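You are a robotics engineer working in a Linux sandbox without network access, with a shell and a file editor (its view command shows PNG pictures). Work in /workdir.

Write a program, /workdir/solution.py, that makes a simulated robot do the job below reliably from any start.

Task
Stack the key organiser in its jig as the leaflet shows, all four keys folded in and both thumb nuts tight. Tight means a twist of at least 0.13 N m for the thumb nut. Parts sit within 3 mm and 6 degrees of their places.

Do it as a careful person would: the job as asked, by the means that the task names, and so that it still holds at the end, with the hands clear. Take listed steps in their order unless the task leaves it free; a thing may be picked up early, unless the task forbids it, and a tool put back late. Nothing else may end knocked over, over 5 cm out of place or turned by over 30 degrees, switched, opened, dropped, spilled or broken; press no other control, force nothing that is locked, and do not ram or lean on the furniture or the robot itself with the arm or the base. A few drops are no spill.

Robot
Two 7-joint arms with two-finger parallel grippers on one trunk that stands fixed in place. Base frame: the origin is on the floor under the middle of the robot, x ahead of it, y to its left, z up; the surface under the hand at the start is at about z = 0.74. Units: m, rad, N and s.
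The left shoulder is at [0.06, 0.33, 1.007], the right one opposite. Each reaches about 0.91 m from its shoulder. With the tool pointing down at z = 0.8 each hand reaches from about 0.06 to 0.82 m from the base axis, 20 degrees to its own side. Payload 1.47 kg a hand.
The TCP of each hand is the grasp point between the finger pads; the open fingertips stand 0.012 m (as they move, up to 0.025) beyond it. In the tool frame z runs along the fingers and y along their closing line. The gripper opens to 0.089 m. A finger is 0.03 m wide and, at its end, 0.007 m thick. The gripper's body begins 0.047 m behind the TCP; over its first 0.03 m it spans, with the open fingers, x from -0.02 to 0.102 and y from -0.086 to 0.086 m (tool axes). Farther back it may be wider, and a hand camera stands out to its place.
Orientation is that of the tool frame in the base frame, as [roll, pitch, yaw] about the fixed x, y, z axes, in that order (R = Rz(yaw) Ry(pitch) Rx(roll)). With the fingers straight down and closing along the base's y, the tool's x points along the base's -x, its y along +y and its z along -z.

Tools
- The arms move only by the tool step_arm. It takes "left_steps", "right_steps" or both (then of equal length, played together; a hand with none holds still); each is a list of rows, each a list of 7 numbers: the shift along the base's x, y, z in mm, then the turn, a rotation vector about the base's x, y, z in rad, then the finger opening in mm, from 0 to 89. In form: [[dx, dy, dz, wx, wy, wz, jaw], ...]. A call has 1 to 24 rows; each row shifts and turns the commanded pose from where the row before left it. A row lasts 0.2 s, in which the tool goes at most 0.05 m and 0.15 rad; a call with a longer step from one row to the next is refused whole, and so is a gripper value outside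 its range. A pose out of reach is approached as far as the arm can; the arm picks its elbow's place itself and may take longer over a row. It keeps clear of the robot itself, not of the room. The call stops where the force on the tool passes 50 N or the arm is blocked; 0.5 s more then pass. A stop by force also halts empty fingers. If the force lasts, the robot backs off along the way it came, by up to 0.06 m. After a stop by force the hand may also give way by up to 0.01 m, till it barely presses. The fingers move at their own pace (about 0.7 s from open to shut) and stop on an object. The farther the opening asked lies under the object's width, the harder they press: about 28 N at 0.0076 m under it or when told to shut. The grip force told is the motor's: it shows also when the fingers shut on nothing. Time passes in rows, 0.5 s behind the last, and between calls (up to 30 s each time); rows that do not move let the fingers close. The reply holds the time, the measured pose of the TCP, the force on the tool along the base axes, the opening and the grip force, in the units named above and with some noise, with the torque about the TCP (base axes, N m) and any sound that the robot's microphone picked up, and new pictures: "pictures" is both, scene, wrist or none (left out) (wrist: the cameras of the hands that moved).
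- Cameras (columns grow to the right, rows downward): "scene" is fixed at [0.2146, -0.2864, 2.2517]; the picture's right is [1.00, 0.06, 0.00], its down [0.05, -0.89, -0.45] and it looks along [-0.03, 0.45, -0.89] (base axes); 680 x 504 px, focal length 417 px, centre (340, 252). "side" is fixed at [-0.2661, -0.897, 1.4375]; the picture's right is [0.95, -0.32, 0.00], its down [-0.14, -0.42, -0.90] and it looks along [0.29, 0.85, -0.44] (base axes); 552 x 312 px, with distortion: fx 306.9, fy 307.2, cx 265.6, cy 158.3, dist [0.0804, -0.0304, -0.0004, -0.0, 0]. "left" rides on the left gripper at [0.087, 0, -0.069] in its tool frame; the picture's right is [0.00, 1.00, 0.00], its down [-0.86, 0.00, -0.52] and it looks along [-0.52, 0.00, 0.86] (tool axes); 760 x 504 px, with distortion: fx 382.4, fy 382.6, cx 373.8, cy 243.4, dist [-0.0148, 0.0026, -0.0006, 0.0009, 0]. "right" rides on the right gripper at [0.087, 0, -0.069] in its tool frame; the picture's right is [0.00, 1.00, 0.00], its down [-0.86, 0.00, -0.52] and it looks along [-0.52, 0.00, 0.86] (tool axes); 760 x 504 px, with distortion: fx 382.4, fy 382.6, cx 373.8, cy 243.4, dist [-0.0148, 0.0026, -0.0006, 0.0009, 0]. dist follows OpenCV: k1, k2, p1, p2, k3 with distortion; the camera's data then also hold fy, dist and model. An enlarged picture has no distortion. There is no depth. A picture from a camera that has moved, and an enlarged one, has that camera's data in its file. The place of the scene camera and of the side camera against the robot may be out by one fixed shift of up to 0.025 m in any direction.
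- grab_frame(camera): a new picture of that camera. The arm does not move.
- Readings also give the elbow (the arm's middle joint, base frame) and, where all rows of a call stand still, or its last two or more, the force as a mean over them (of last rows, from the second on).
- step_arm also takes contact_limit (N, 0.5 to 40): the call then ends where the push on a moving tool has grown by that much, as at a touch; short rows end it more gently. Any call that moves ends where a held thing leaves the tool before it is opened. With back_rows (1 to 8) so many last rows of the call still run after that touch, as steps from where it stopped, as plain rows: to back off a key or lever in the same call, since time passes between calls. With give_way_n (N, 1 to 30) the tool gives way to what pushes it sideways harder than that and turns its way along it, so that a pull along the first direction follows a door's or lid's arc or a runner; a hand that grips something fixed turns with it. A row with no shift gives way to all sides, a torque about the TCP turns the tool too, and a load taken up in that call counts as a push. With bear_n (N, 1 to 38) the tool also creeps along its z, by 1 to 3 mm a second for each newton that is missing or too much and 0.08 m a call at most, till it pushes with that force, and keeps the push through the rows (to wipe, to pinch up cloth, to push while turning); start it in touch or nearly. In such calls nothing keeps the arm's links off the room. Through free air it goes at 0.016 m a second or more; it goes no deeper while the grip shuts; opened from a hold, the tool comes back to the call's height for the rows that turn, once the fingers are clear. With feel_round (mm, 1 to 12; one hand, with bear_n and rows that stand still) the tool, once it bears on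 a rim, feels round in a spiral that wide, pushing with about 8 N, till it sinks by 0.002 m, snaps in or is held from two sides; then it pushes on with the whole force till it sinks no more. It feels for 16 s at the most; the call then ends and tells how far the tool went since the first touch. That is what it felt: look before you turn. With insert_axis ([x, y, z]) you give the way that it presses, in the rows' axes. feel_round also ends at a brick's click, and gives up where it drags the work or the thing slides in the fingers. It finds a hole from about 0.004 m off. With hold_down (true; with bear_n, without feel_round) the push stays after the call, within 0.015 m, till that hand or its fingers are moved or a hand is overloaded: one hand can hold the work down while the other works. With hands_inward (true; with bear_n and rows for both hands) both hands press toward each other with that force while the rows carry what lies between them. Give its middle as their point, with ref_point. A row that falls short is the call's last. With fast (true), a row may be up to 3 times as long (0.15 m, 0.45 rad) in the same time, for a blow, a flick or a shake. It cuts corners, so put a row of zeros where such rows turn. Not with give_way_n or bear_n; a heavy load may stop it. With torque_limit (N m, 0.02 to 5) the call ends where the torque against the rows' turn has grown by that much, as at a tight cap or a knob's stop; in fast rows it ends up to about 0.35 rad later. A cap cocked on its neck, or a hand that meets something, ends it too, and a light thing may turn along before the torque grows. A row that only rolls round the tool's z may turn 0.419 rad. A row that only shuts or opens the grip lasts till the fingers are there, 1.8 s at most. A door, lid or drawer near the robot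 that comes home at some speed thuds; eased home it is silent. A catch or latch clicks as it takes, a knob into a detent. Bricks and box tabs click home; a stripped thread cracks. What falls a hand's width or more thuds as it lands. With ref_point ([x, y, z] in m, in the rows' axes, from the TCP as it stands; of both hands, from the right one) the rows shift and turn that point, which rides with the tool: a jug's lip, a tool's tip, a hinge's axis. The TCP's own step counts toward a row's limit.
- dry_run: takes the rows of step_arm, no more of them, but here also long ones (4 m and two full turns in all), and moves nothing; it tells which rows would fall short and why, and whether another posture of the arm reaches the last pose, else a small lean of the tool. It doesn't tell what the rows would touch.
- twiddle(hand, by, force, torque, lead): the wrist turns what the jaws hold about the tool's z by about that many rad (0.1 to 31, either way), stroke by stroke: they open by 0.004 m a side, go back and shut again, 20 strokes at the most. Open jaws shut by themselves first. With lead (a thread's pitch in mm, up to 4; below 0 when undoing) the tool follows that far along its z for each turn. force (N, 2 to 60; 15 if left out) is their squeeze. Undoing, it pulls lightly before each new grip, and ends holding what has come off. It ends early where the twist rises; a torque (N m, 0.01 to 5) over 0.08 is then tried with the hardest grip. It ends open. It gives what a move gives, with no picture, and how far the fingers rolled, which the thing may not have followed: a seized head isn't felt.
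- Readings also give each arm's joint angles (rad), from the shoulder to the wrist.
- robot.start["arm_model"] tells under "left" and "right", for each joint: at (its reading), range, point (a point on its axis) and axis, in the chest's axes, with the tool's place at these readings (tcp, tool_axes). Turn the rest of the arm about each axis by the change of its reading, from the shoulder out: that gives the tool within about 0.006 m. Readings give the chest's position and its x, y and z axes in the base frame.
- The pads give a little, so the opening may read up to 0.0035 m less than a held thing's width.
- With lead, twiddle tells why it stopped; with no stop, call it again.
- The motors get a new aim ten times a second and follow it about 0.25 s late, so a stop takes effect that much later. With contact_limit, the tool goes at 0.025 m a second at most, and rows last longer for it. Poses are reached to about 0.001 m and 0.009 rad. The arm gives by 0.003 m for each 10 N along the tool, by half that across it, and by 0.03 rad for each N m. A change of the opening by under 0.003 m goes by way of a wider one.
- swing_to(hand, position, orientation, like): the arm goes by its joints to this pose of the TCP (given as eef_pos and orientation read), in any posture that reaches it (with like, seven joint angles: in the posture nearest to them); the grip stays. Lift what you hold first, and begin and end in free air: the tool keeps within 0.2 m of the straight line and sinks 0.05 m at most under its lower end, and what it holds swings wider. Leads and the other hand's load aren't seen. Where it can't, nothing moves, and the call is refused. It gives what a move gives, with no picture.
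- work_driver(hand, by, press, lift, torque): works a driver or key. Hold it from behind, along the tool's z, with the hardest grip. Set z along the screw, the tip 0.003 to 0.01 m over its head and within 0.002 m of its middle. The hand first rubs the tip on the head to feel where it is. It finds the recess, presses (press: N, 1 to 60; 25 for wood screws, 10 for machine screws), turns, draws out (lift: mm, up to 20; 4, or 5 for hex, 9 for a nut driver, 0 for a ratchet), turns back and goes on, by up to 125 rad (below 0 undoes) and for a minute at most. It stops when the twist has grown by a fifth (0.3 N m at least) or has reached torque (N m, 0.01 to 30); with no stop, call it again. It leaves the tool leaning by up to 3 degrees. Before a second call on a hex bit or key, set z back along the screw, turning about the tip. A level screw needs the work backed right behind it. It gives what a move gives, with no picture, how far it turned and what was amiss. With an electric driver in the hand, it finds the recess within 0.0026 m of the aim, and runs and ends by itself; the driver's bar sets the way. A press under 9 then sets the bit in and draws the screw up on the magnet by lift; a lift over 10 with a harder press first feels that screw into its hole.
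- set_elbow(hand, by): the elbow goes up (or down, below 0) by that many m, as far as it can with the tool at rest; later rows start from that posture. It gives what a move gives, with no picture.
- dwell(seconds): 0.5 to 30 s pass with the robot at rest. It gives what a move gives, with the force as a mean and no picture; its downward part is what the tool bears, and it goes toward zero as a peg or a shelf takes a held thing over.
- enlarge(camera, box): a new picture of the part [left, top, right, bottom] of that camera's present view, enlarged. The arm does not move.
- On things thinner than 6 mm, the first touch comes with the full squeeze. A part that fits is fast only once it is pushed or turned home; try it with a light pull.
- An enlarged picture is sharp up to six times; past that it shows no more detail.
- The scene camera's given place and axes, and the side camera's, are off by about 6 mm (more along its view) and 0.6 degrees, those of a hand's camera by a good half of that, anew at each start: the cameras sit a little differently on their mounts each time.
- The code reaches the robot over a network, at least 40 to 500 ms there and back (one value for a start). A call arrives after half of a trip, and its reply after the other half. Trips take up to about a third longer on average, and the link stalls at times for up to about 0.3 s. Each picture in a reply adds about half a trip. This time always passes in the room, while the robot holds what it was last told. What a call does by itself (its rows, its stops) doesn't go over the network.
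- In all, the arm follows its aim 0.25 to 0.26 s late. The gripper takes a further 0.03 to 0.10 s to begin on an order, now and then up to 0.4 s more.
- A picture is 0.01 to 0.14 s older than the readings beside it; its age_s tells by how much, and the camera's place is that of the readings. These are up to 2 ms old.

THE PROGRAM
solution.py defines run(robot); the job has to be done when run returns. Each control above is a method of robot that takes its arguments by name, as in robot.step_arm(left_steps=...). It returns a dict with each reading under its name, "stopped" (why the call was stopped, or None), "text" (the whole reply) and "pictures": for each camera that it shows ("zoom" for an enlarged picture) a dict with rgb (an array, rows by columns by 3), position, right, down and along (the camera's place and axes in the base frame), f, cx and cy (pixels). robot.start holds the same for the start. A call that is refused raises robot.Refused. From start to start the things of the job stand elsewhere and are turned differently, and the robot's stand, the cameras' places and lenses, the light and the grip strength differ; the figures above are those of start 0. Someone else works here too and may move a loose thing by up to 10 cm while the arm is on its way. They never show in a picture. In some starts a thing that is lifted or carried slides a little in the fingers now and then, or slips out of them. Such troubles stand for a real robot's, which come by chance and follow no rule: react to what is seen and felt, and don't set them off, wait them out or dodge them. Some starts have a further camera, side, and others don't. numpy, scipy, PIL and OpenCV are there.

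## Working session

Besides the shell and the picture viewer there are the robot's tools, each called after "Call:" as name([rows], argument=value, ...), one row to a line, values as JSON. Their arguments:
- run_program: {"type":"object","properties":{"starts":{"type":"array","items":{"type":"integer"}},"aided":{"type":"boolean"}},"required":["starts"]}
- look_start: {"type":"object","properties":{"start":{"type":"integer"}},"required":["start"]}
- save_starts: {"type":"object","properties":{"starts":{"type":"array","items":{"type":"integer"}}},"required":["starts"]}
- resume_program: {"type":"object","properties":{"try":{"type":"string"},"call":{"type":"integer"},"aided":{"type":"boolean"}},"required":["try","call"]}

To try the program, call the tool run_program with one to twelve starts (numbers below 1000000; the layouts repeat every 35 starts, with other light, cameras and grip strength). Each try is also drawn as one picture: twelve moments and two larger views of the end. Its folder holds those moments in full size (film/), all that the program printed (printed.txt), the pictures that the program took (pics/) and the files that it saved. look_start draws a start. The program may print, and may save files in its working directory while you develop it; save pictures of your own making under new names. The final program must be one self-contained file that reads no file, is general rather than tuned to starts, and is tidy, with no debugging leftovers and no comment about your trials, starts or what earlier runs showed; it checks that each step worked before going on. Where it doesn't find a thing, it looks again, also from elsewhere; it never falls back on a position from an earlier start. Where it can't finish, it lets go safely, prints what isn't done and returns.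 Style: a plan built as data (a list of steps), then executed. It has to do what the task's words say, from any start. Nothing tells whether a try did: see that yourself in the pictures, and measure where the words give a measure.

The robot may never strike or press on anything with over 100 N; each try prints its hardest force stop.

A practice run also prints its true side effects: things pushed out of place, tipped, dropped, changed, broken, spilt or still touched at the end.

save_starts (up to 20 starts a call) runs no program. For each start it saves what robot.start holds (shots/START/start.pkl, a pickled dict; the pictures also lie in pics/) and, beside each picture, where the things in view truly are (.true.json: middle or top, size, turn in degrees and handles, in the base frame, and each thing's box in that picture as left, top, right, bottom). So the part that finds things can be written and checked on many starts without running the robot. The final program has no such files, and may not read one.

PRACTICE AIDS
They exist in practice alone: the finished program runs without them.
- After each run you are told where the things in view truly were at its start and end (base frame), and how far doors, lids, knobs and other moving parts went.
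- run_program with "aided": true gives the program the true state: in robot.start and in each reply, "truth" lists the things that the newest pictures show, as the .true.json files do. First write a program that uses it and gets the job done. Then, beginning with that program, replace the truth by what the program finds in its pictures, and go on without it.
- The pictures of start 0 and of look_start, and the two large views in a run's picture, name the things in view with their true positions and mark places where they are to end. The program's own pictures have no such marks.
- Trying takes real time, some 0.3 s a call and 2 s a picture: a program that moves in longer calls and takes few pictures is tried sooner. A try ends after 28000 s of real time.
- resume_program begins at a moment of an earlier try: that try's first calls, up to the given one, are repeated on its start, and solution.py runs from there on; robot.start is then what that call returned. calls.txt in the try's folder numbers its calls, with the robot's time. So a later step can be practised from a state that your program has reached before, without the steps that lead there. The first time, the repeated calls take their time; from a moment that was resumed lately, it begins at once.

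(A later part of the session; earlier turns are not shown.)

```bash
cd /workdir && ls && wc -l src/* && diff -rq src dev/src_v7
```

```text
dev
pics
runs
shots
solution.py
src
start0
   72 src/a_geometry.py
  279 src/b_camera.py
  167 src/c_hand.py
  279 src/d_find.py
  185 src/e_bench.py
  155 src/f_grip.py
  460 src/g_job.py
 1597 total
Files src/e_bench.py and dev/src_v7/e_bench.py differ
Files src/f_grip.py and dev/src_v7/f_grip.py differ
Files src/g_job.py and dev/src_v7/g_job.py differ
```

```bash
cd /workdir && cat src/f_grip.py
```

```text
# ---------------------------------------------------------------- choosing a grip

SPARE = 6.0                                 # reach that an arm keeps in hand
ROLL_MARGIN = 25 * DEG
OPENING = 9.0                               # how much wider than a part the fingers open
DETOUR = 9.0                                # the cost of setting a part down to take it afresh
RISKY = 25.0                                # the risk of a grip at which the part is first slid to a better place
DRAG = 28.0                                 # how far it is slid
PITCHES = np.array([0, 2, 4, *range(6, 43, 3), -2, -4, *range(-6, -28, -3)]) * DEG
SLIDES = np.array([0.0, 4.0, -4.0, 8.0, -8.0, 12.0, -12.0])


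@dataclass
class Grip:
    """A way to take a part."""
    cost: float
    risk: float                             # the share of the cost that comes from a poor hold or too little room
    hand: Hand
    part: Part
    pose: np.ndarray                        # of the hand as it shuts
    direct: bool                            # whether it can go on to its seat in this grip
    tipping: float                          # the change of pitch with which it is to be set down otherwise
    held: np.ndarray = None                 # the pose of the part in the hand


def holds(kind):
    """Poses of the hand in a part's frame, by place and yaw, by pitch and by slide along the pads."""
    places = (0, 25, -25, 45, -45) if kind is TOP_BAR else (0,)
    yaws = np.arange(0, 360, 180 if kind.symmetry else 10) * DEG
    spins = np.array([shift(x) @ turn(z=yaw) @ DOWN for x in places for yaw in yaws])
    pitches = np.array([turn(y=pitch) for pitch in PITCHES])
    slides = np.array([shift(x=slide) for slide in SLIDES])
    return spins[:, None, None] @ pitches[:, None] @ slides


def as_held(kind, pose):
    """A part's pose in the hand once the pads have centred it and squared it to themselves."""
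    pitched = shift(pose[0, 3], 0, pose[2, 3]) @ turn(y=np.arctan2(pose[0, 2], pose[2, 2]))
    return pitched @ turn(z=np.pi * (kind.symmetry and pitched[:3, 0] @ pose[:3, 0] < 0))


def judge(hand, relief, kind, poses, tipping, drop=0.0, deeper=0.0):
    """Makes poses of the hand at a part fit the arm's reach and the room. Returns costs, poses and lifts."""
    shape = poses.shape[:-2]
    poses, tipped = hand.within_reach(poses.reshape(-1, 4, 4), SPARE)
    fit = (tipped <= tipping) & (abs(hand.roll_at(poses) - np.pi) < np.pi - ROLL_MARGIN)
    cost, lift = np.full(len(poses), np.inf), np.zeros(len(poses))
    fingers, body = hand_shape(kind.width, kind.width + OPENING)
    lift[fit] = np.maximum(relief.lift(poses[fit], fingers) - drop, -kind.depth - deeper)
    poses[:, 2, 3] += lift
    bite, full = kind.height - lift[fit] - kind.width / 2 * abs(poses[fit, 2, 1]), min(kind.height, 10)
    cost[fit] = ((tipped[fit] / (2 * DEG)) ** 2 + 10 * ramp(bite, full, 0) ** 2 + 100 * ramp(bite - 0.35 * full, 0, -2)
                 + relief.crowding(poses[fit], body) + ramp(hand.spare_reach(poses[fit]), 30, SPARE) / 2)
    return cost.reshape(shape), poses.reshape(*shape, 4, 4), lift.reshape(shape)


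def plan_grip(bench, hand, part, seat, misses, near=None):
    """The best way for a hand to take a part that is to go to a seat: unlike those that missed, and near a pose."""
    kind, relief = part.kind, bench.relief(part)
    ways = holds(kind)
    pitches = PITCHES[:, None]
    tilted = slant(part.pose) > 12 * DEG
    risk, poses, lift = judge(hand, relief, kind, level(part.pose) @ ways, 30 * DEG, deeper=6.0 * tilted)
    aside = np.linalg.norm(place_of(ways), axis=-1)
    cost = risk + (pitches / np.where(pitches > 0, 12 * DEG, 9 * DEG)) ** 2
    cost += (aside / {SPACER: 4, NUT: 6, TOP_BAR: 12}.get(kind, 10)) ** 2
    cost += 0.2 * abs(hand.roll_at(poses) - np.pi)
    closing = poses[..., :3, 1]
    cost += (closing @ part.pose[:3, 2] / (8 * DEG)) ** 2
    if kind is SPACER and abs(part.pose[2, 3] - RIB) < 1 and not bench.on_jig(part):
        cost += (closing @ part.pose[:3, 0] / (13 * DEG)) ** 4             # across its rib, whose ends stick out
    cost += 3 * sameness(poses, misses)
    if near is not None:
        cost += 3 * np.linalg.norm(poses[..., :3, :3] - near[:3, :3], axis=(-2, -1))
    onward, seated, seat_lift = judge(hand, relief, kind, seat @ ways, 5 * DEG, kind.drop)
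    awkward = (aside > 9) | (pitches > 28 * DEG)
    onward += np.where(awkward, np.inf, (slant(seated) / (15 * DEG)) ** 2 * (kind is NUT))
    if kind.symmetry != 1:
        best = onward.argmin(axis=0)[None]
        onward, seat_lift = (np.take_along_axis(values, best, axis=0) for values in (onward, seat_lift))
    onward = onward + np.where(awkward | (abs(poses[..., 2, 1]) > np.sin(4 * DEG)), np.inf, 0)
    tipping = np.where(PITCHES > 0, -1, 1) * part.tipping()
    if part.tipping():
        landing = pitches + tipping[:, None]
        cost += np.where(abs(landing - 15 * DEG) < 43 * DEG, (landing / (15 * DEG)) ** 2, np.inf)
        cost += 20 * (poses[..., :3, 0] @ bench.top_side * tipping[:, None] < 0)
    if part.tipping() or tilted or kind.symmetry and bench.on_jig(part):
        onward = onward + np.inf
    detour = 5 * DETOUR if part.laid_down and not part.tipping() else DETOUR
    total = cost + np.minimum(onward, detour)
    at = np.unravel_index(total.argmin(), total.shape)
    direct = onward[at] < detour
    extra = max(np.broadcast_to(seat_lift, lift.shape)[at] - lift[at], 0) if direct else 0
    return Grip(total[at], risk[at], hand, part, raised(poses[at], extra), direct, tipping[at[1]])


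def plan_arrival(bench, hand, part, held, targets):
    """The best of the poses that a held part may take. Returns its cost, the hand's pose and its lift there."""
    relief = bench.relief(part)
    poses, tipped = hand.within_reach(targets @ inverse(held), SPARE)
    poses[:, :3, 3] += place_of(targets) - place_of(poses @ held)
    fingers, body = hand_shape(part.kind.width, part.kind.width + OPENING)
    lift, roll = relief.lift(poses, fingers), hand.roll_at(poses)
    cost = ((tipped / (2 * DEG)) ** 2 + np.maximum(lift - part.kind.drop, 0) ** 2
            + relief.crowding(poses, body) + ramp(hand.spare_reach(poses), 30, SPARE) / 2
            + 0.2 * abs(roll - hand.roll_at(hand.aim)) + 100 * (abs(roll - np.pi) > np.pi - 0.6 * ROLL_MARGIN)
            + 15 * ramp(slant(poses), 30 * DEG, 55 * DEG) * abs(roll - np.pi))
    return cost.min(), poses[cost.argmin()], lift[cost.argmin()]


def plan_press(relief, hand, top, earlier):
    """The pose in which the lowest edge of the shut fingers bears on a top, unlike the earlier ones."""
    yaws = hand.bearing(top) - heading(top) + np.arange(0, 360, 15) * DEG
    aims = spread_round(top, 4, 4, yaws) @ DOWN
    poses, (fingers, body) = aims.copy(), hand_shape(0, 0)
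    for _ in range(2):
        poses, _ = hand.within_reach(poses, SPARE + DRAG)
        points = carry(poses, fingers)
        lowest = points[..., 2:] < points[..., 2:].min(axis=1, keepdims=True) + 1
        poses[:, :3, 3] += place_of(aims) - np.sum(points * lowest, axis=1) / lowest.sum(axis=1)
    cost = (np.maximum(relief.lift(poses, fingers) + 1, 0) ** 2 + relief.crowding(poses, body) + distance(aims, top) / 4
            + slant(poses) / (5 * DEG) + 100 * abs(poses[:, 2, 0] * poses[:, 2, 1]) + (abs(hand.roll_at(poses) - np.pi) / 2) ** 4)
    return poses[np.argmin(cost + 3 * sameness(poses, earlier))]


def plan_drag(bench, hand, part, earlier):
    """Where shut fingers can press on a part, and the move that brings it to where it can be taken, or topples it."""
    kind, relief, standing = part.kind, bench.relief(part), part.kind in ON_EDGE
    by_blade = standing and kind.symmetry == 1                              # a key's head may stand close by a post
    top = level(part.pose) @ (shift(30, 0, 12) if by_blade else shift(z=kind.height))
    press = plan_press(relief, hand, top, earlier)
    headings = DEG * np.array((-90, 90) if standing else range(0, 360, 30))
    twists = DEG * np.array((0, -35, 35) if kind.symmetry and not standing else (0,))
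    ways = np.array([[top @ shift(share * DRAG * np.cos(way), share * DRAG * np.sin(way)) @ turn(z=share * twist) @ inverse(top)
                      for share in np.linspace(0, 1, 15)[1:]] for way in headings for twist in twists])
    checks, ends = ways[:, [1, 6, -1]], ways[:, -1] @ level(part.pose)
    jam = (relief.depths(relief.close, checks @ part.pose, kind.edges[:, 0] * [1, 1, 0]).clip(0, 8).mean(axis=-1)
           + relief.lift(checks @ press, hand_shape(0, 0)[0]).clip(0, 3) + ramp(hand.spare_reach(checks @ press), SPARE, 0))
    room = hand_shape(kind.width, kind.width + 2 * OPENING)[0]
    cramp = np.array([relief.lift(alike(kind, end) @ DOWN, room).clip(0, 8).min() for end in ends])
    toil = np.array([judge(hand, relief, kind, end @ holds(kind), 10 * DEG)[0].min() for end in ends]).clip(0, 120)
    astray = distance(ends, bench.free_spot(part)[0]) / 100
    return press, ways[np.argmin(3 * jam.sum(axis=1) + cramp / 2 + toil / 20 + astray)]


def sameness(poses, earlier):
    """How many of some earlier poses of a hand each pose is much like."""
    return sum((distance(poses, pose) < 15) * ramp(abs(poses[..., :3, 0] @ pose[:3, 0]), 0.8, 1) for pose in earlier)


def alike(kind, pose):
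    """All poses in which a part sits as it does in this one."""
    return np.array([pose @ turn(z=yaw * DEG) for yaw in range(0, 360, {0: 10, 1: 360, 2: 180}[kind.symmetry])])
```

```bash
cd /workdir && cat src/g_job.py
```

```text
# ---------------------------------------------------------------- doing the job

CRUISE, HOVER = 805.0, POST_TOP + 7         # heights of the fingertips under way, and of a part over its post
OVERHEAD = 360.0                            # height of a camera over the table for a survey
HIGH = 950.0                                # above this, a hand is clear of everything
THREAD = 0.8


class Mishap(Exception):
    """Something went otherwise than planned."""


def heed(stopped):
    if stopped:
        raise Mishap(stopped)


class Job:
    """The actions of the plan. Each returns True once it has seen that it is done."""

    def __init__(self, robot, wanted):
        self.robot, self.wanted = robot, list(wanted)
        self.hands = [Hand(robot, side) for side in ("left", "right")]
        self.busy = list(self.hands)
        self.bench = self.grip = None
        self.surveys, self.fell = 0, False
        self.misses, self.presses = [], []      # poses of a hand in failed grips and in drags, in this step

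    # ------------------------------------------------ getting about

    def go(self, hand, target):
        """Takes a hand to a pose: over the top of things unless it is close by, then gently down."""
        for other in [other for other in self.busy if other is not hand]:
            self.park(other)
        self.busy = [hand]
        self.travel(hand, target)

    def travel(self, hand, target):
        if np.linalg.norm((target - hand.aim)[:2, 3]) > 12 or np.linalg.norm(turn_between(hand.aim, target)) > 0.25:
            if self.grip is not None:
                self.bring(hand, target)
            else:
                self.cross(hand, target)
                if hand.twist > 1.7:
                    self.cross(hand, hand.rest)
                    self.cross(hand, target)
        for _ in range(2):
            if distance(hand.aim, target) > 1.5 or np.linalg.norm(turn_between(hand.aim, target)) > 0.01:
                heed(hand.move(target, stride=5, contact_limit=8))
        if target[2, 3] < HIGH and distance(hand.pose, target) > 6:
            raise Mishap(f"the {hand.side} arm falls short")

    def cross(self, hand, target):
        """Takes an empty hand to above a pose at a safe height; high up, the arm is set to rights."""
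        height = min(hand.aim[2, 3], target[2, 3])
        if self.bench is not None:
            path = np.array(hand.line(hand.aim, target, 15, hand.roll))
            height = max(CRUISE, self.bench.relief().headroom(path, np.vstack(hand_shape(0, max(hand.jaw, hand.gap)))).max() + 8)
        start, end = (hand.within_reach(raised(end, max(height - end[2, 3], 0)), SPARE / 2)[0] for end in (hand.aim, target))
        heed(hand.move(start, start, end))
        if target[2, 3] > HIGH and hand.twist > 0.4:
            hand.unwind()

    def bring(self, hand, target):
        """Carries a small part to above a pose as one does by hand: slowly, and no higher than the way needs."""
        part = self.grip.part
        path = np.array([hand.aim] + hand.line(hand.aim, target, 15, hand.roll))
        shape = np.vstack([*hand_shape(0, hand.gap), carry(self.grip.held, part.kind.edges[::4, 0])])
        needed = ndimage.maximum_filter1d(np.maximum(self.bench.relief(part).headroom(path, shape), RIB + 9), 5)
        needed[[0, -1]] = np.maximum(needed, path[:, 2, 3])[[0, -1]]
        path[:, 2, 3] = np.minimum(np.maximum.accumulate(needed), np.maximum.accumulate(needed[::-1])[::-1])
        path = hand.within_reach(path, SPARE / 2)[0]
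        heed(hand.move(path[0], *path, stride=20))

    def rise(self, hand, height):
        heed(hand.move(raised(hand.aim, height), stride=8))

    def park(self, hand):
        self.travel(hand, hand.rest)
        self.busy = [other for other in self.busy if other is not hand]

    def look_from(self, hand, pose):
        hand.jaw = 89.0
        self.go(hand, hand.within_reach(pose, 2 * SPARE)[0])
        return hand.look()

    # ------------------------------------------------ looking

    def find_jig(self):
        left, right = self.hands
        for hand, x, y in ((left, 600, 150), (left, 520, 400), (right, 600, -150), (left, 680, 0), (right, 520, -400)):
            camera = shift(x, y, TABLE + OVERHEAD + 50) @ turn(z=np.arctan2(y, x) / 2 + 90 * DEG) @ DOWN
            jig = spot_jig(self.look_from(hand, camera @ inverse(MOUNT)))
            if jig is not None:
                self.bench = Bench(jig)
                return True
        raise Mishap("the jig is not in sight")

    def over_jig(self, way):
        return self.bench.jig @ turn(z=way) @ shift(z=CRUISE + 20 - TABLE) @ DOWN

    def survey(self):
        """Maps the table and finds the loose parts, each time from other places."""
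        hands = [hand for hand in self.hands if hand.within_reach(self.over_jig(0), SPARE)[1] < 25 * DEG]
        aside, ahead = ((0, 40), (50, 90), (-50, 0))[self.surveys % 3]
        views = []
        for hand, stations in zip(hands, np.array_split([200, 60, -100, -260], len(hands))):
            cameras = [self.bench.jig @ shift(x + aside, ahead, OVERHEAD) @ DOWN for x in stations]
            own = [self.look_from(hand, camera @ inverse(MOUNT)) for camera in cameras]
            if hand.lens.grey is None:
                close = [self.look_from(hand, self.over_jig(way)) for way in (0, np.pi)]
                self.bench.jig = calibrate(close + own, self.bench.jig, 0.3 if views else 10)
                hand.lens.grey = np.mean([table_grey(view, self.bench.jig) for view in own], axis=0)
            views += own
        self.surveys += 1
        self.bench.map_ground(views)
        self.bench.find_parts(views, self.wanted)
        return True

    def on_post(self, hand, kind, seat):
        """Looks for a part at its seat or higher up its post. Returns its pose."""
        pose = find_on_post(hand.look(), kind, seat)
        if pose is None:
            raise Mishap(f"no {kind.name} is seen on the post")
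        return pose

    def already_on(self, hand, part, seat):
        """The pose of a part under the hand if it is where it belongs. A nut that may have bitten is never pulled at."""
        if np.linalg.norm((part.pose - seat)[:2, 3]) > 6 or part.kind not in self.wanted:
            return None
        if part.kind is NUT:
            return None if part.inverted else seat
        pose = find_on_post(hand.look(), part.kind, seat) if slant(part.pose) < 0.2 else None
        return pose if pose is not None and distance(pose, seat) < 2 else None

    def see_held(self, grip):
        """Looks how the part sits in the fingers."""
        hand = grip.hand
        pose = find_held(hand.look(), grip.part.kind, hand.pose @ grip.held)
        self.check_held(grip)
        if pose is not None:
            grip.held = inverse(hand.pose) @ pose
            grip.held[1, 3] = 0

    # ------------------------------------------------ handling a part

    def check_held(self, grip):
        if grip.hand.gap < grip.part.kind.width - 5:
            raise Mishap(f"the {grip.part.kind.name} is not in the fingers")

    def seeing_hands(self):
        return [hand for hand in self.hands if hand.lens.grey is not None]

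    def choose_grip(self, kind, seat):
        """The best grip on a part of a kind; one that has fallen on the jig goes first."""
        parts = self.bench.named(kind)
        parts = [part for part in parts if self.bench.on_jig(part)] or parts
        grips = [plan_grip(self.bench, hand, part, seat, self.misses) for hand in self.seeing_hands() for part in parts]
        grip = min(grips, key=lambda grip: grip.cost + 0.3 * (grip.hand not in self.busy), default=None)
        if grip is None or grip.cost == np.inf:
            raise Mishap(f"no {kind.name} is seen where a hand can take it")
        return grip

    def approach(self, grip, seat):
        """Comes down over a part, looking how it lies. Returns the grip that suits what was seen."""
        hand, part = grip.hand, grip.part
        hand.jaw, views, expected = part.kind.width + OPENING, [], part.pose
        for height in (55, 20):
            self.go(hand, raised(grip.pose, height))
            views.append(hand.look())
            kinds = postures(NUT) if part.kind.name == NUT.name else [part.kind]
            (merit, pose), kind = max(((find_near(views, kind, expected), kind) for kind in kinds), key=lambda fit: fit[0][0])
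            if merit < 0.42:
                self.bench.phantoms.append(part)
                raise Mishap(f"the {part.kind.name} is not where it was seen")
            part.kind, part.pose = kind, pose
            if kind is SPACER:
                part.pose = pose @ turn(z=grain(views[0], pose) - heading(pose))
            grip = plan_grip(self.bench, hand, part, seat, self.misses, near=grip.pose)
        return grip

    def missed(self, grip):
        return sum(distance(miss, grip.pose) < 15 for miss in self.misses)

    def drag(self, hand, part):
        """With shut fingers on its top, topples a part that stands on edge or slides one to where it can be taken."""
        press, way = plan_drag(self.bench, hand, part, self.presses)
        self.presses.append(press)
        hand.jaw = 0.0
        self.go(hand, raised(press, 15))
        hand.home_in(press)
        hand.lower(press[2, 3] - 8)
        push = {"contact_limit": 12} if part.kind in ON_EDGE else {"bear_n": 4}
        hand.follow(list(way @ hand.aim), **push)
        hand.aim = hand.pose
        self.rise(hand, 30)
        self.survey()

    def pick(self, grip):
        """Takes the part and lifts it. On flat ground, or where it has missed before, the fingers go deeper."""
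        hand, part = grip.hand, grip.part
        grounded = part.pose[2, 3] < RIB - 1 and (part.kind is SPACER or slant(grip.pose) > 12 * DEG)
        deeper = 1.5 * (grounded or self.missed(grip) > 0)
        self.misses.append(grip.pose)
        self.go(hand, raised(grip.pose, 15))
        touched = hand.lower(grip.pose[2, 3] - deeper)
        if touched and hand.pose[2, 3] - 15 * abs(hand.pose[2, 0]) > part.outline()[:, 2].max() + 1:
            raise Mishap(f"the fingers met something over the {part.kind.name}")
        hand.set_jaw(0)
        grip.held = as_held(part.kind, inverse(hand.pose) @ part.pose)
        self.grip = grip
        self.check_held(grip)
        if hand.gap > part.kind.width + 2:
            raise Mishap(f"the {part.kind.name} is askew in the fingers")
        self.rise(hand, HOVER - part.pose[2, 3] if self.bench.on_jig(part) else 15)
        self.check_held(grip)
        self.misses.pop()

    def set_down(self, grip):
        """Lays the held part on the bare table; a nut that is the wrong way up is tipped so that it falls over."""
        hand, part = grip.hand, grip.part
        spot, middle = self.bench.free_spot(part)
        if grip.tipping:
            tipped = turn(y=grip.tipping * np.sign(grip.held[1, 1]))
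            targets = alike(NUT, spot) @ shift(z=10.5) @ tipped @ shift(z=-part.kind.height / 2)
        else:
            targets = alike(TOP_BAR if part.kind.symmetry else NUT, spot) @ shift(-middle)
        _, pose, lift = plan_arrival(self.bench, hand, part, grip.held, targets)
        self.go(hand, raised(pose, max(lift, 0) + 12))
        self.check_held(grip)
        hand.lower(pose[2, 3] - 4)
        part.pose = level(shift(z=TABLE - (hand.pose @ grip.held)[2, 3]) @ hand.pose @ grip.held)
        part.laid_down = True
        self.let_go(hand)
        if grip.tipping:
            self.bench.top_side, part.inverted = hand.pose[:3, 0] * [1, 1, 0] * part.inverted, False
            self.survey()

    def let_go(self, hand):
        hand.release(max(hand.gap, 18) + OPENING)
        self.grip = None
        self.rise(hand, 32)

    def insert(self, grip, seat):
        """Brings the held part over its post and down it. Returns whether it went down."""
        hand, part, kind = grip.hand, grip.part, grip.part.kind
        for radius in (2.0, 3.0, 4.0):
            for height in (HOVER, POST_TOP + 3):
                cost, pose, lift = plan_arrival(self.bench, hand, part, grip.held, alike(kind, seat))
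                if cost > 2 * DETOUR or lift > kind.drop + 1:
                    return False
                self.go(hand, raised(pose, height - seat[2, 3]))
                if height == HOVER:
                    self.see_held(grip)
            hand.home_in(pose)
            if self.thread(grip, pose[2, 3], lift, radius):
                return True
            self.rise(hand, HOVER - (hand.pose @ grip.held)[2, 3])
        return False

    def thread(self, grip, seated, lift, radius):
        """Lowers the hand towards the height at which its part is seated, feeling past what stops it."""
        hand, kind = grip.hand, grip.part.kind
        lowest = seated + (max(lift + 1.5, 0) if kind is SPACER else -1.5)
        enough = seated + {NUT: POST_TOP - 2 - NUTS, SPACER: max(lift, 0) + 3}.get(kind, 3.0)
        hand.lower(lowest)
        for _ in range(3):
            if hand.pose[2, 3] < enough or hand.feel(radius, 3.0 if kind is SPACER else 6.0) < 0.5:
                break
            self.check_held(grip)
        if kind is SPACER and hand.pose[2, 3] < lowest - 0.7:
            hand.follow([raised(hand.aim, lowest - hand.pose[2, 3])])
        if kind is TOP_BAR and hand.pose[2, 3] < enough:
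            self.jog(hand, seated)
        return hand.pose[2, 3] < enough

    def jog(self, hand, seated):
        """Gets the bar past the step in the posts by tapping to each side; rubbing would drag the keys."""
        middle = raised(hand.aim, 1.5)
        for way in np.arange(6) * 137 * DEG:
            if hand.pose[2, 3] < seated + 1.1:
                break
            hand.follow([raised(hand.aim, 1.5), shift(0.8 * np.cos(way), 0.8 * np.sin(way)) @ middle])
            hand.lower(seated - 1.5)

    def straddle(self, part, height):
        """Sets open fingers, as upright as may be, on either side of a part on its post. Returns the hand."""
        ways = alike(TOP_BAR if part.kind.symmetry else NUT, part.pose)
        options = [(plan_arrival(self.bench, hand, part, shift(z=height) @ DOWN, ways), hand) for hand in self.seeing_hands()]
        (_, pose, _), hand = min(options, key=lambda option: option[0][0] + 0.5 * (option[1] not in self.busy))
        hand.jaw = part.kind.width + OPENING
        if distance(hand.aim, pose) > 8 or np.linalg.norm(turn_between(hand.aim, pose)) > 0.25:
            self.go(hand, raised(pose, HOVER + 10 - pose[2, 3]))
        self.go(hand, raised(pose, 1))
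        hand.home_in(pose)
        hand.lower(pose[2, 3])
        return hand

    def screw(self, nut, torque):
        """Turns a nut that is on its post down till the twist rises to the torque. Returns whether it is at its seat."""
        seat = nut.pose
        for _ in range(8):
            hand = self.straddle(nut, 4.0)          # centred anew each time, or the loose stack is rocked
            hand.read(self.robot.twiddle(hand=hand.side, by=8, force=15, torque=torque, lead=THREAD))
            hand.aim, stopped = hand.pose, hand.reply["stopped"]
            if stopped and "torque asked for" not in stopped:
                raise Mishap(stopped)
            if stopped:
                break
        self.let_go(hand)
        seated = distance(self.on_post(hand, NUT, seat), seat) < 2
        nut.inverted = seated and not stopped
        return seated and not nut.inverted

    # ------------------------------------------------ the steps

    def seat(self, post, height):
        return self.bench.jig @ shift(post, 0, height - TABLE) @ turn(z=np.pi * (post > 0))

    def stack(self, kind, post, height):
        """Puts a part on its post, unless it has fallen there; a nut is run down."""
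        self.refold()
        seat = self.seat(post, height)
        grip = self.approach(self.choose_grip(kind, seat), seat)
        hand, part = grip.hand, grip.part
        pose = self.already_on(hand, part, seat)
        if pose is None:
            drags = len(self.presses)
            if part.kind in ON_EDGE or grip.risk > RISKY * (1 + drags / 2) or self.missed(grip) > 1 + drags:
                self.drag(hand, part)
                return False
            self.pick(grip)
            if not (grip.direct and self.insert(grip, seat)):
                self.set_down(grip)
                return False
            self.let_go(hand)
            pose = self.on_post(hand, kind, seat)
        part.pose, part.seat = seat if kind is NUT else pose, seat
        if not (self.screw(part, SNUG) if kind is NUT else distance(pose, seat) < 2):
            print(f"The {kind.name} is not yet fast on its seat.")
            return False
        self.bench.loose.remove(part)
        self.bench.stacked.append(part)
        self.wanted.remove(kind)
        self.misses, self.presses = [], []
        return True

    def fold_in(self):
        """Looks whether the uppermost keys lie in line with the bars; one that doesn't is turned by its head."""
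        hand, pose = min(itertools.product(self.seeing_hands(), (self.over_jig(0), self.over_jig(np.pi))),
                         key=lambda way: way[0].within_reach(way[1], SPARE)[1] + 0.1 * (way[0] not in self.busy))
        view = self.look_from(hand, pose)
        folded = True
        for key in [part for part in self.bench.stacked if part.kind in KEYS][-2:]:
            key.pose = find_swung(view, key.kind, key.seat)
            if agreement([view], key.kind.edges, key.pose) < 0.3:
                raise Mishap(f"the {key.kind.name} is not seen on its post")
            swing = wrap(heading(key.pose) - heading(key.seat))
            if abs(swing) > 2.5 * DEG:
                self.swing_back(key, swing)
                folded = False
        return folded

    def refold(self):
        """A part that fell may have swung the keys; they are looked at once nothing lies on them."""
        if self.fell and TOP_BAR in self.wanted and self.bench.stacked and not any(map(self.bench.on_jig, self.bench.loose)):
            self.fell = False
            for _ in range(3):
                if self.fold_in():
                    break

    def swing_back(self, key, swing):
        hand = self.straddle(key, 2.0)
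        hand.set_jaw(key.kind.width - 4)
        axle = shift(*place_of(key.pose))
        lifted = raised(hand.aim, 0.8)
        hand.follow([lifted] + [axle @ turn(z=-swing * share) @ inverse(axle) @ lifted for share in np.linspace(0.1, 1, 10)])
        self.let_go(hand)

    def tighten(self, post):
        seat = self.seat(post, NUTS)
        return self.screw(min(self.bench.stacked, key=lambda part: distance(part.pose, seat)), TIGHT)

    def withdraw(self):
        for hand in list(self.busy):
            self.park(hand)
        return True

    def recover(self):
        """Frees the hand after a mishap; what it still holds, it lays down."""
        self.fell |= self.grip is not None
        for hand in self.busy:
            hand.follow([hand.aim] * 3)
            if self.grip is not None and abs(hand.gap - self.grip.part.kind.width + 1.5) < 3.5:
                self.set_down(self.grip)
            elif hand.pose[2, 3] < CRUISE:
                self.let_go(hand)
        self.grip = None


# ---------------------------------------------------------------- the plan

@dataclass
class Step:
    text: str
    action: object
    arguments: tuple = ()


LEFT, RIGHT = POST_SPAN, -POST_SPAN
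LOWER_KEYS, SPACERS, UPPER_KEYS, BAR, NUTS = 758.3 + np.cumsum([0, 5, 3, 5, 4])
SNUG, TIGHT = 0.06, 0.2                     # N m
ATTEMPTS = 16

PLAN = [
    Step("find the jig", Job.find_jig),
    Step("find the parts", Job.survey),
    Step("put the red key on the left post", Job.stack, (RED_KEY, LEFT, LOWER_KEYS)),
    Step("put the blue key on the right post", Job.stack, (BLUE_KEY, RIGHT, LOWER_KEYS)),
    Step("put a spacer on the left post", Job.stack, (SPACER, LEFT, SPACERS)),
    Step("put a spacer on the right post", Job.stack, (SPACER, RIGHT, SPACERS)),
    Step("fold the lower keys in", Job.fold_in),
    Step("put the yellow key on the left post", Job.stack, (YELLOW_KEY, LEFT, UPPER_KEYS)),
    Step("put the green key on the right post", Job.stack, (GREEN_KEY, RIGHT, UPPER_KEYS)),
    Step("fold the upper keys in", Job.fold_in),
    Step("put the top bar on both posts", Job.stack, (TOP_BAR, 0.0, BAR)),
    Step("run a nut down the left post", Job.stack, (NUT, LEFT, NUTS)),
    Step("run a nut down the right post", Job.stack, (NUT, RIGHT, NUTS)),
    Step("tighten the right nut", Job.tighten, (RIGHT,)),
    Step("tighten the left nut", Job.tighten, (LEFT,)),
    Step("take the hands away", Job.withdraw),
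]


def carry_out(job, step):
    """Tries a step till it is done; after a mishap the hand is freed and the table looked over anew."""
    upset = False
    for _ in range(ATTEMPTS):
        try:
            if upset:
                job.recover()
                if job.surveys:
                    job.survey()
            upset = False
            if step.action(job, *step.arguments):
                return True
        except (Mishap, job.robot.Refused) as mishap:
            print(f"While trying to {step.text}: {mishap}.")
            upset = True
    return False


def run(robot):
    job = Job(robot, [step.arguments[0] for step in PLAN if step.action is Job.stack])
    for number, step in enumerate(PLAN):
        if not carry_out(job, step):
            carry_out(job, Step("let go", lambda job: job.recover() or job.withdraw()))
            print("Not done: " + "; ".join(left.text for left in PLAN[number:-1]) + ".")
            return
    print("The key organiser is stacked and both nuts are tight.")
```

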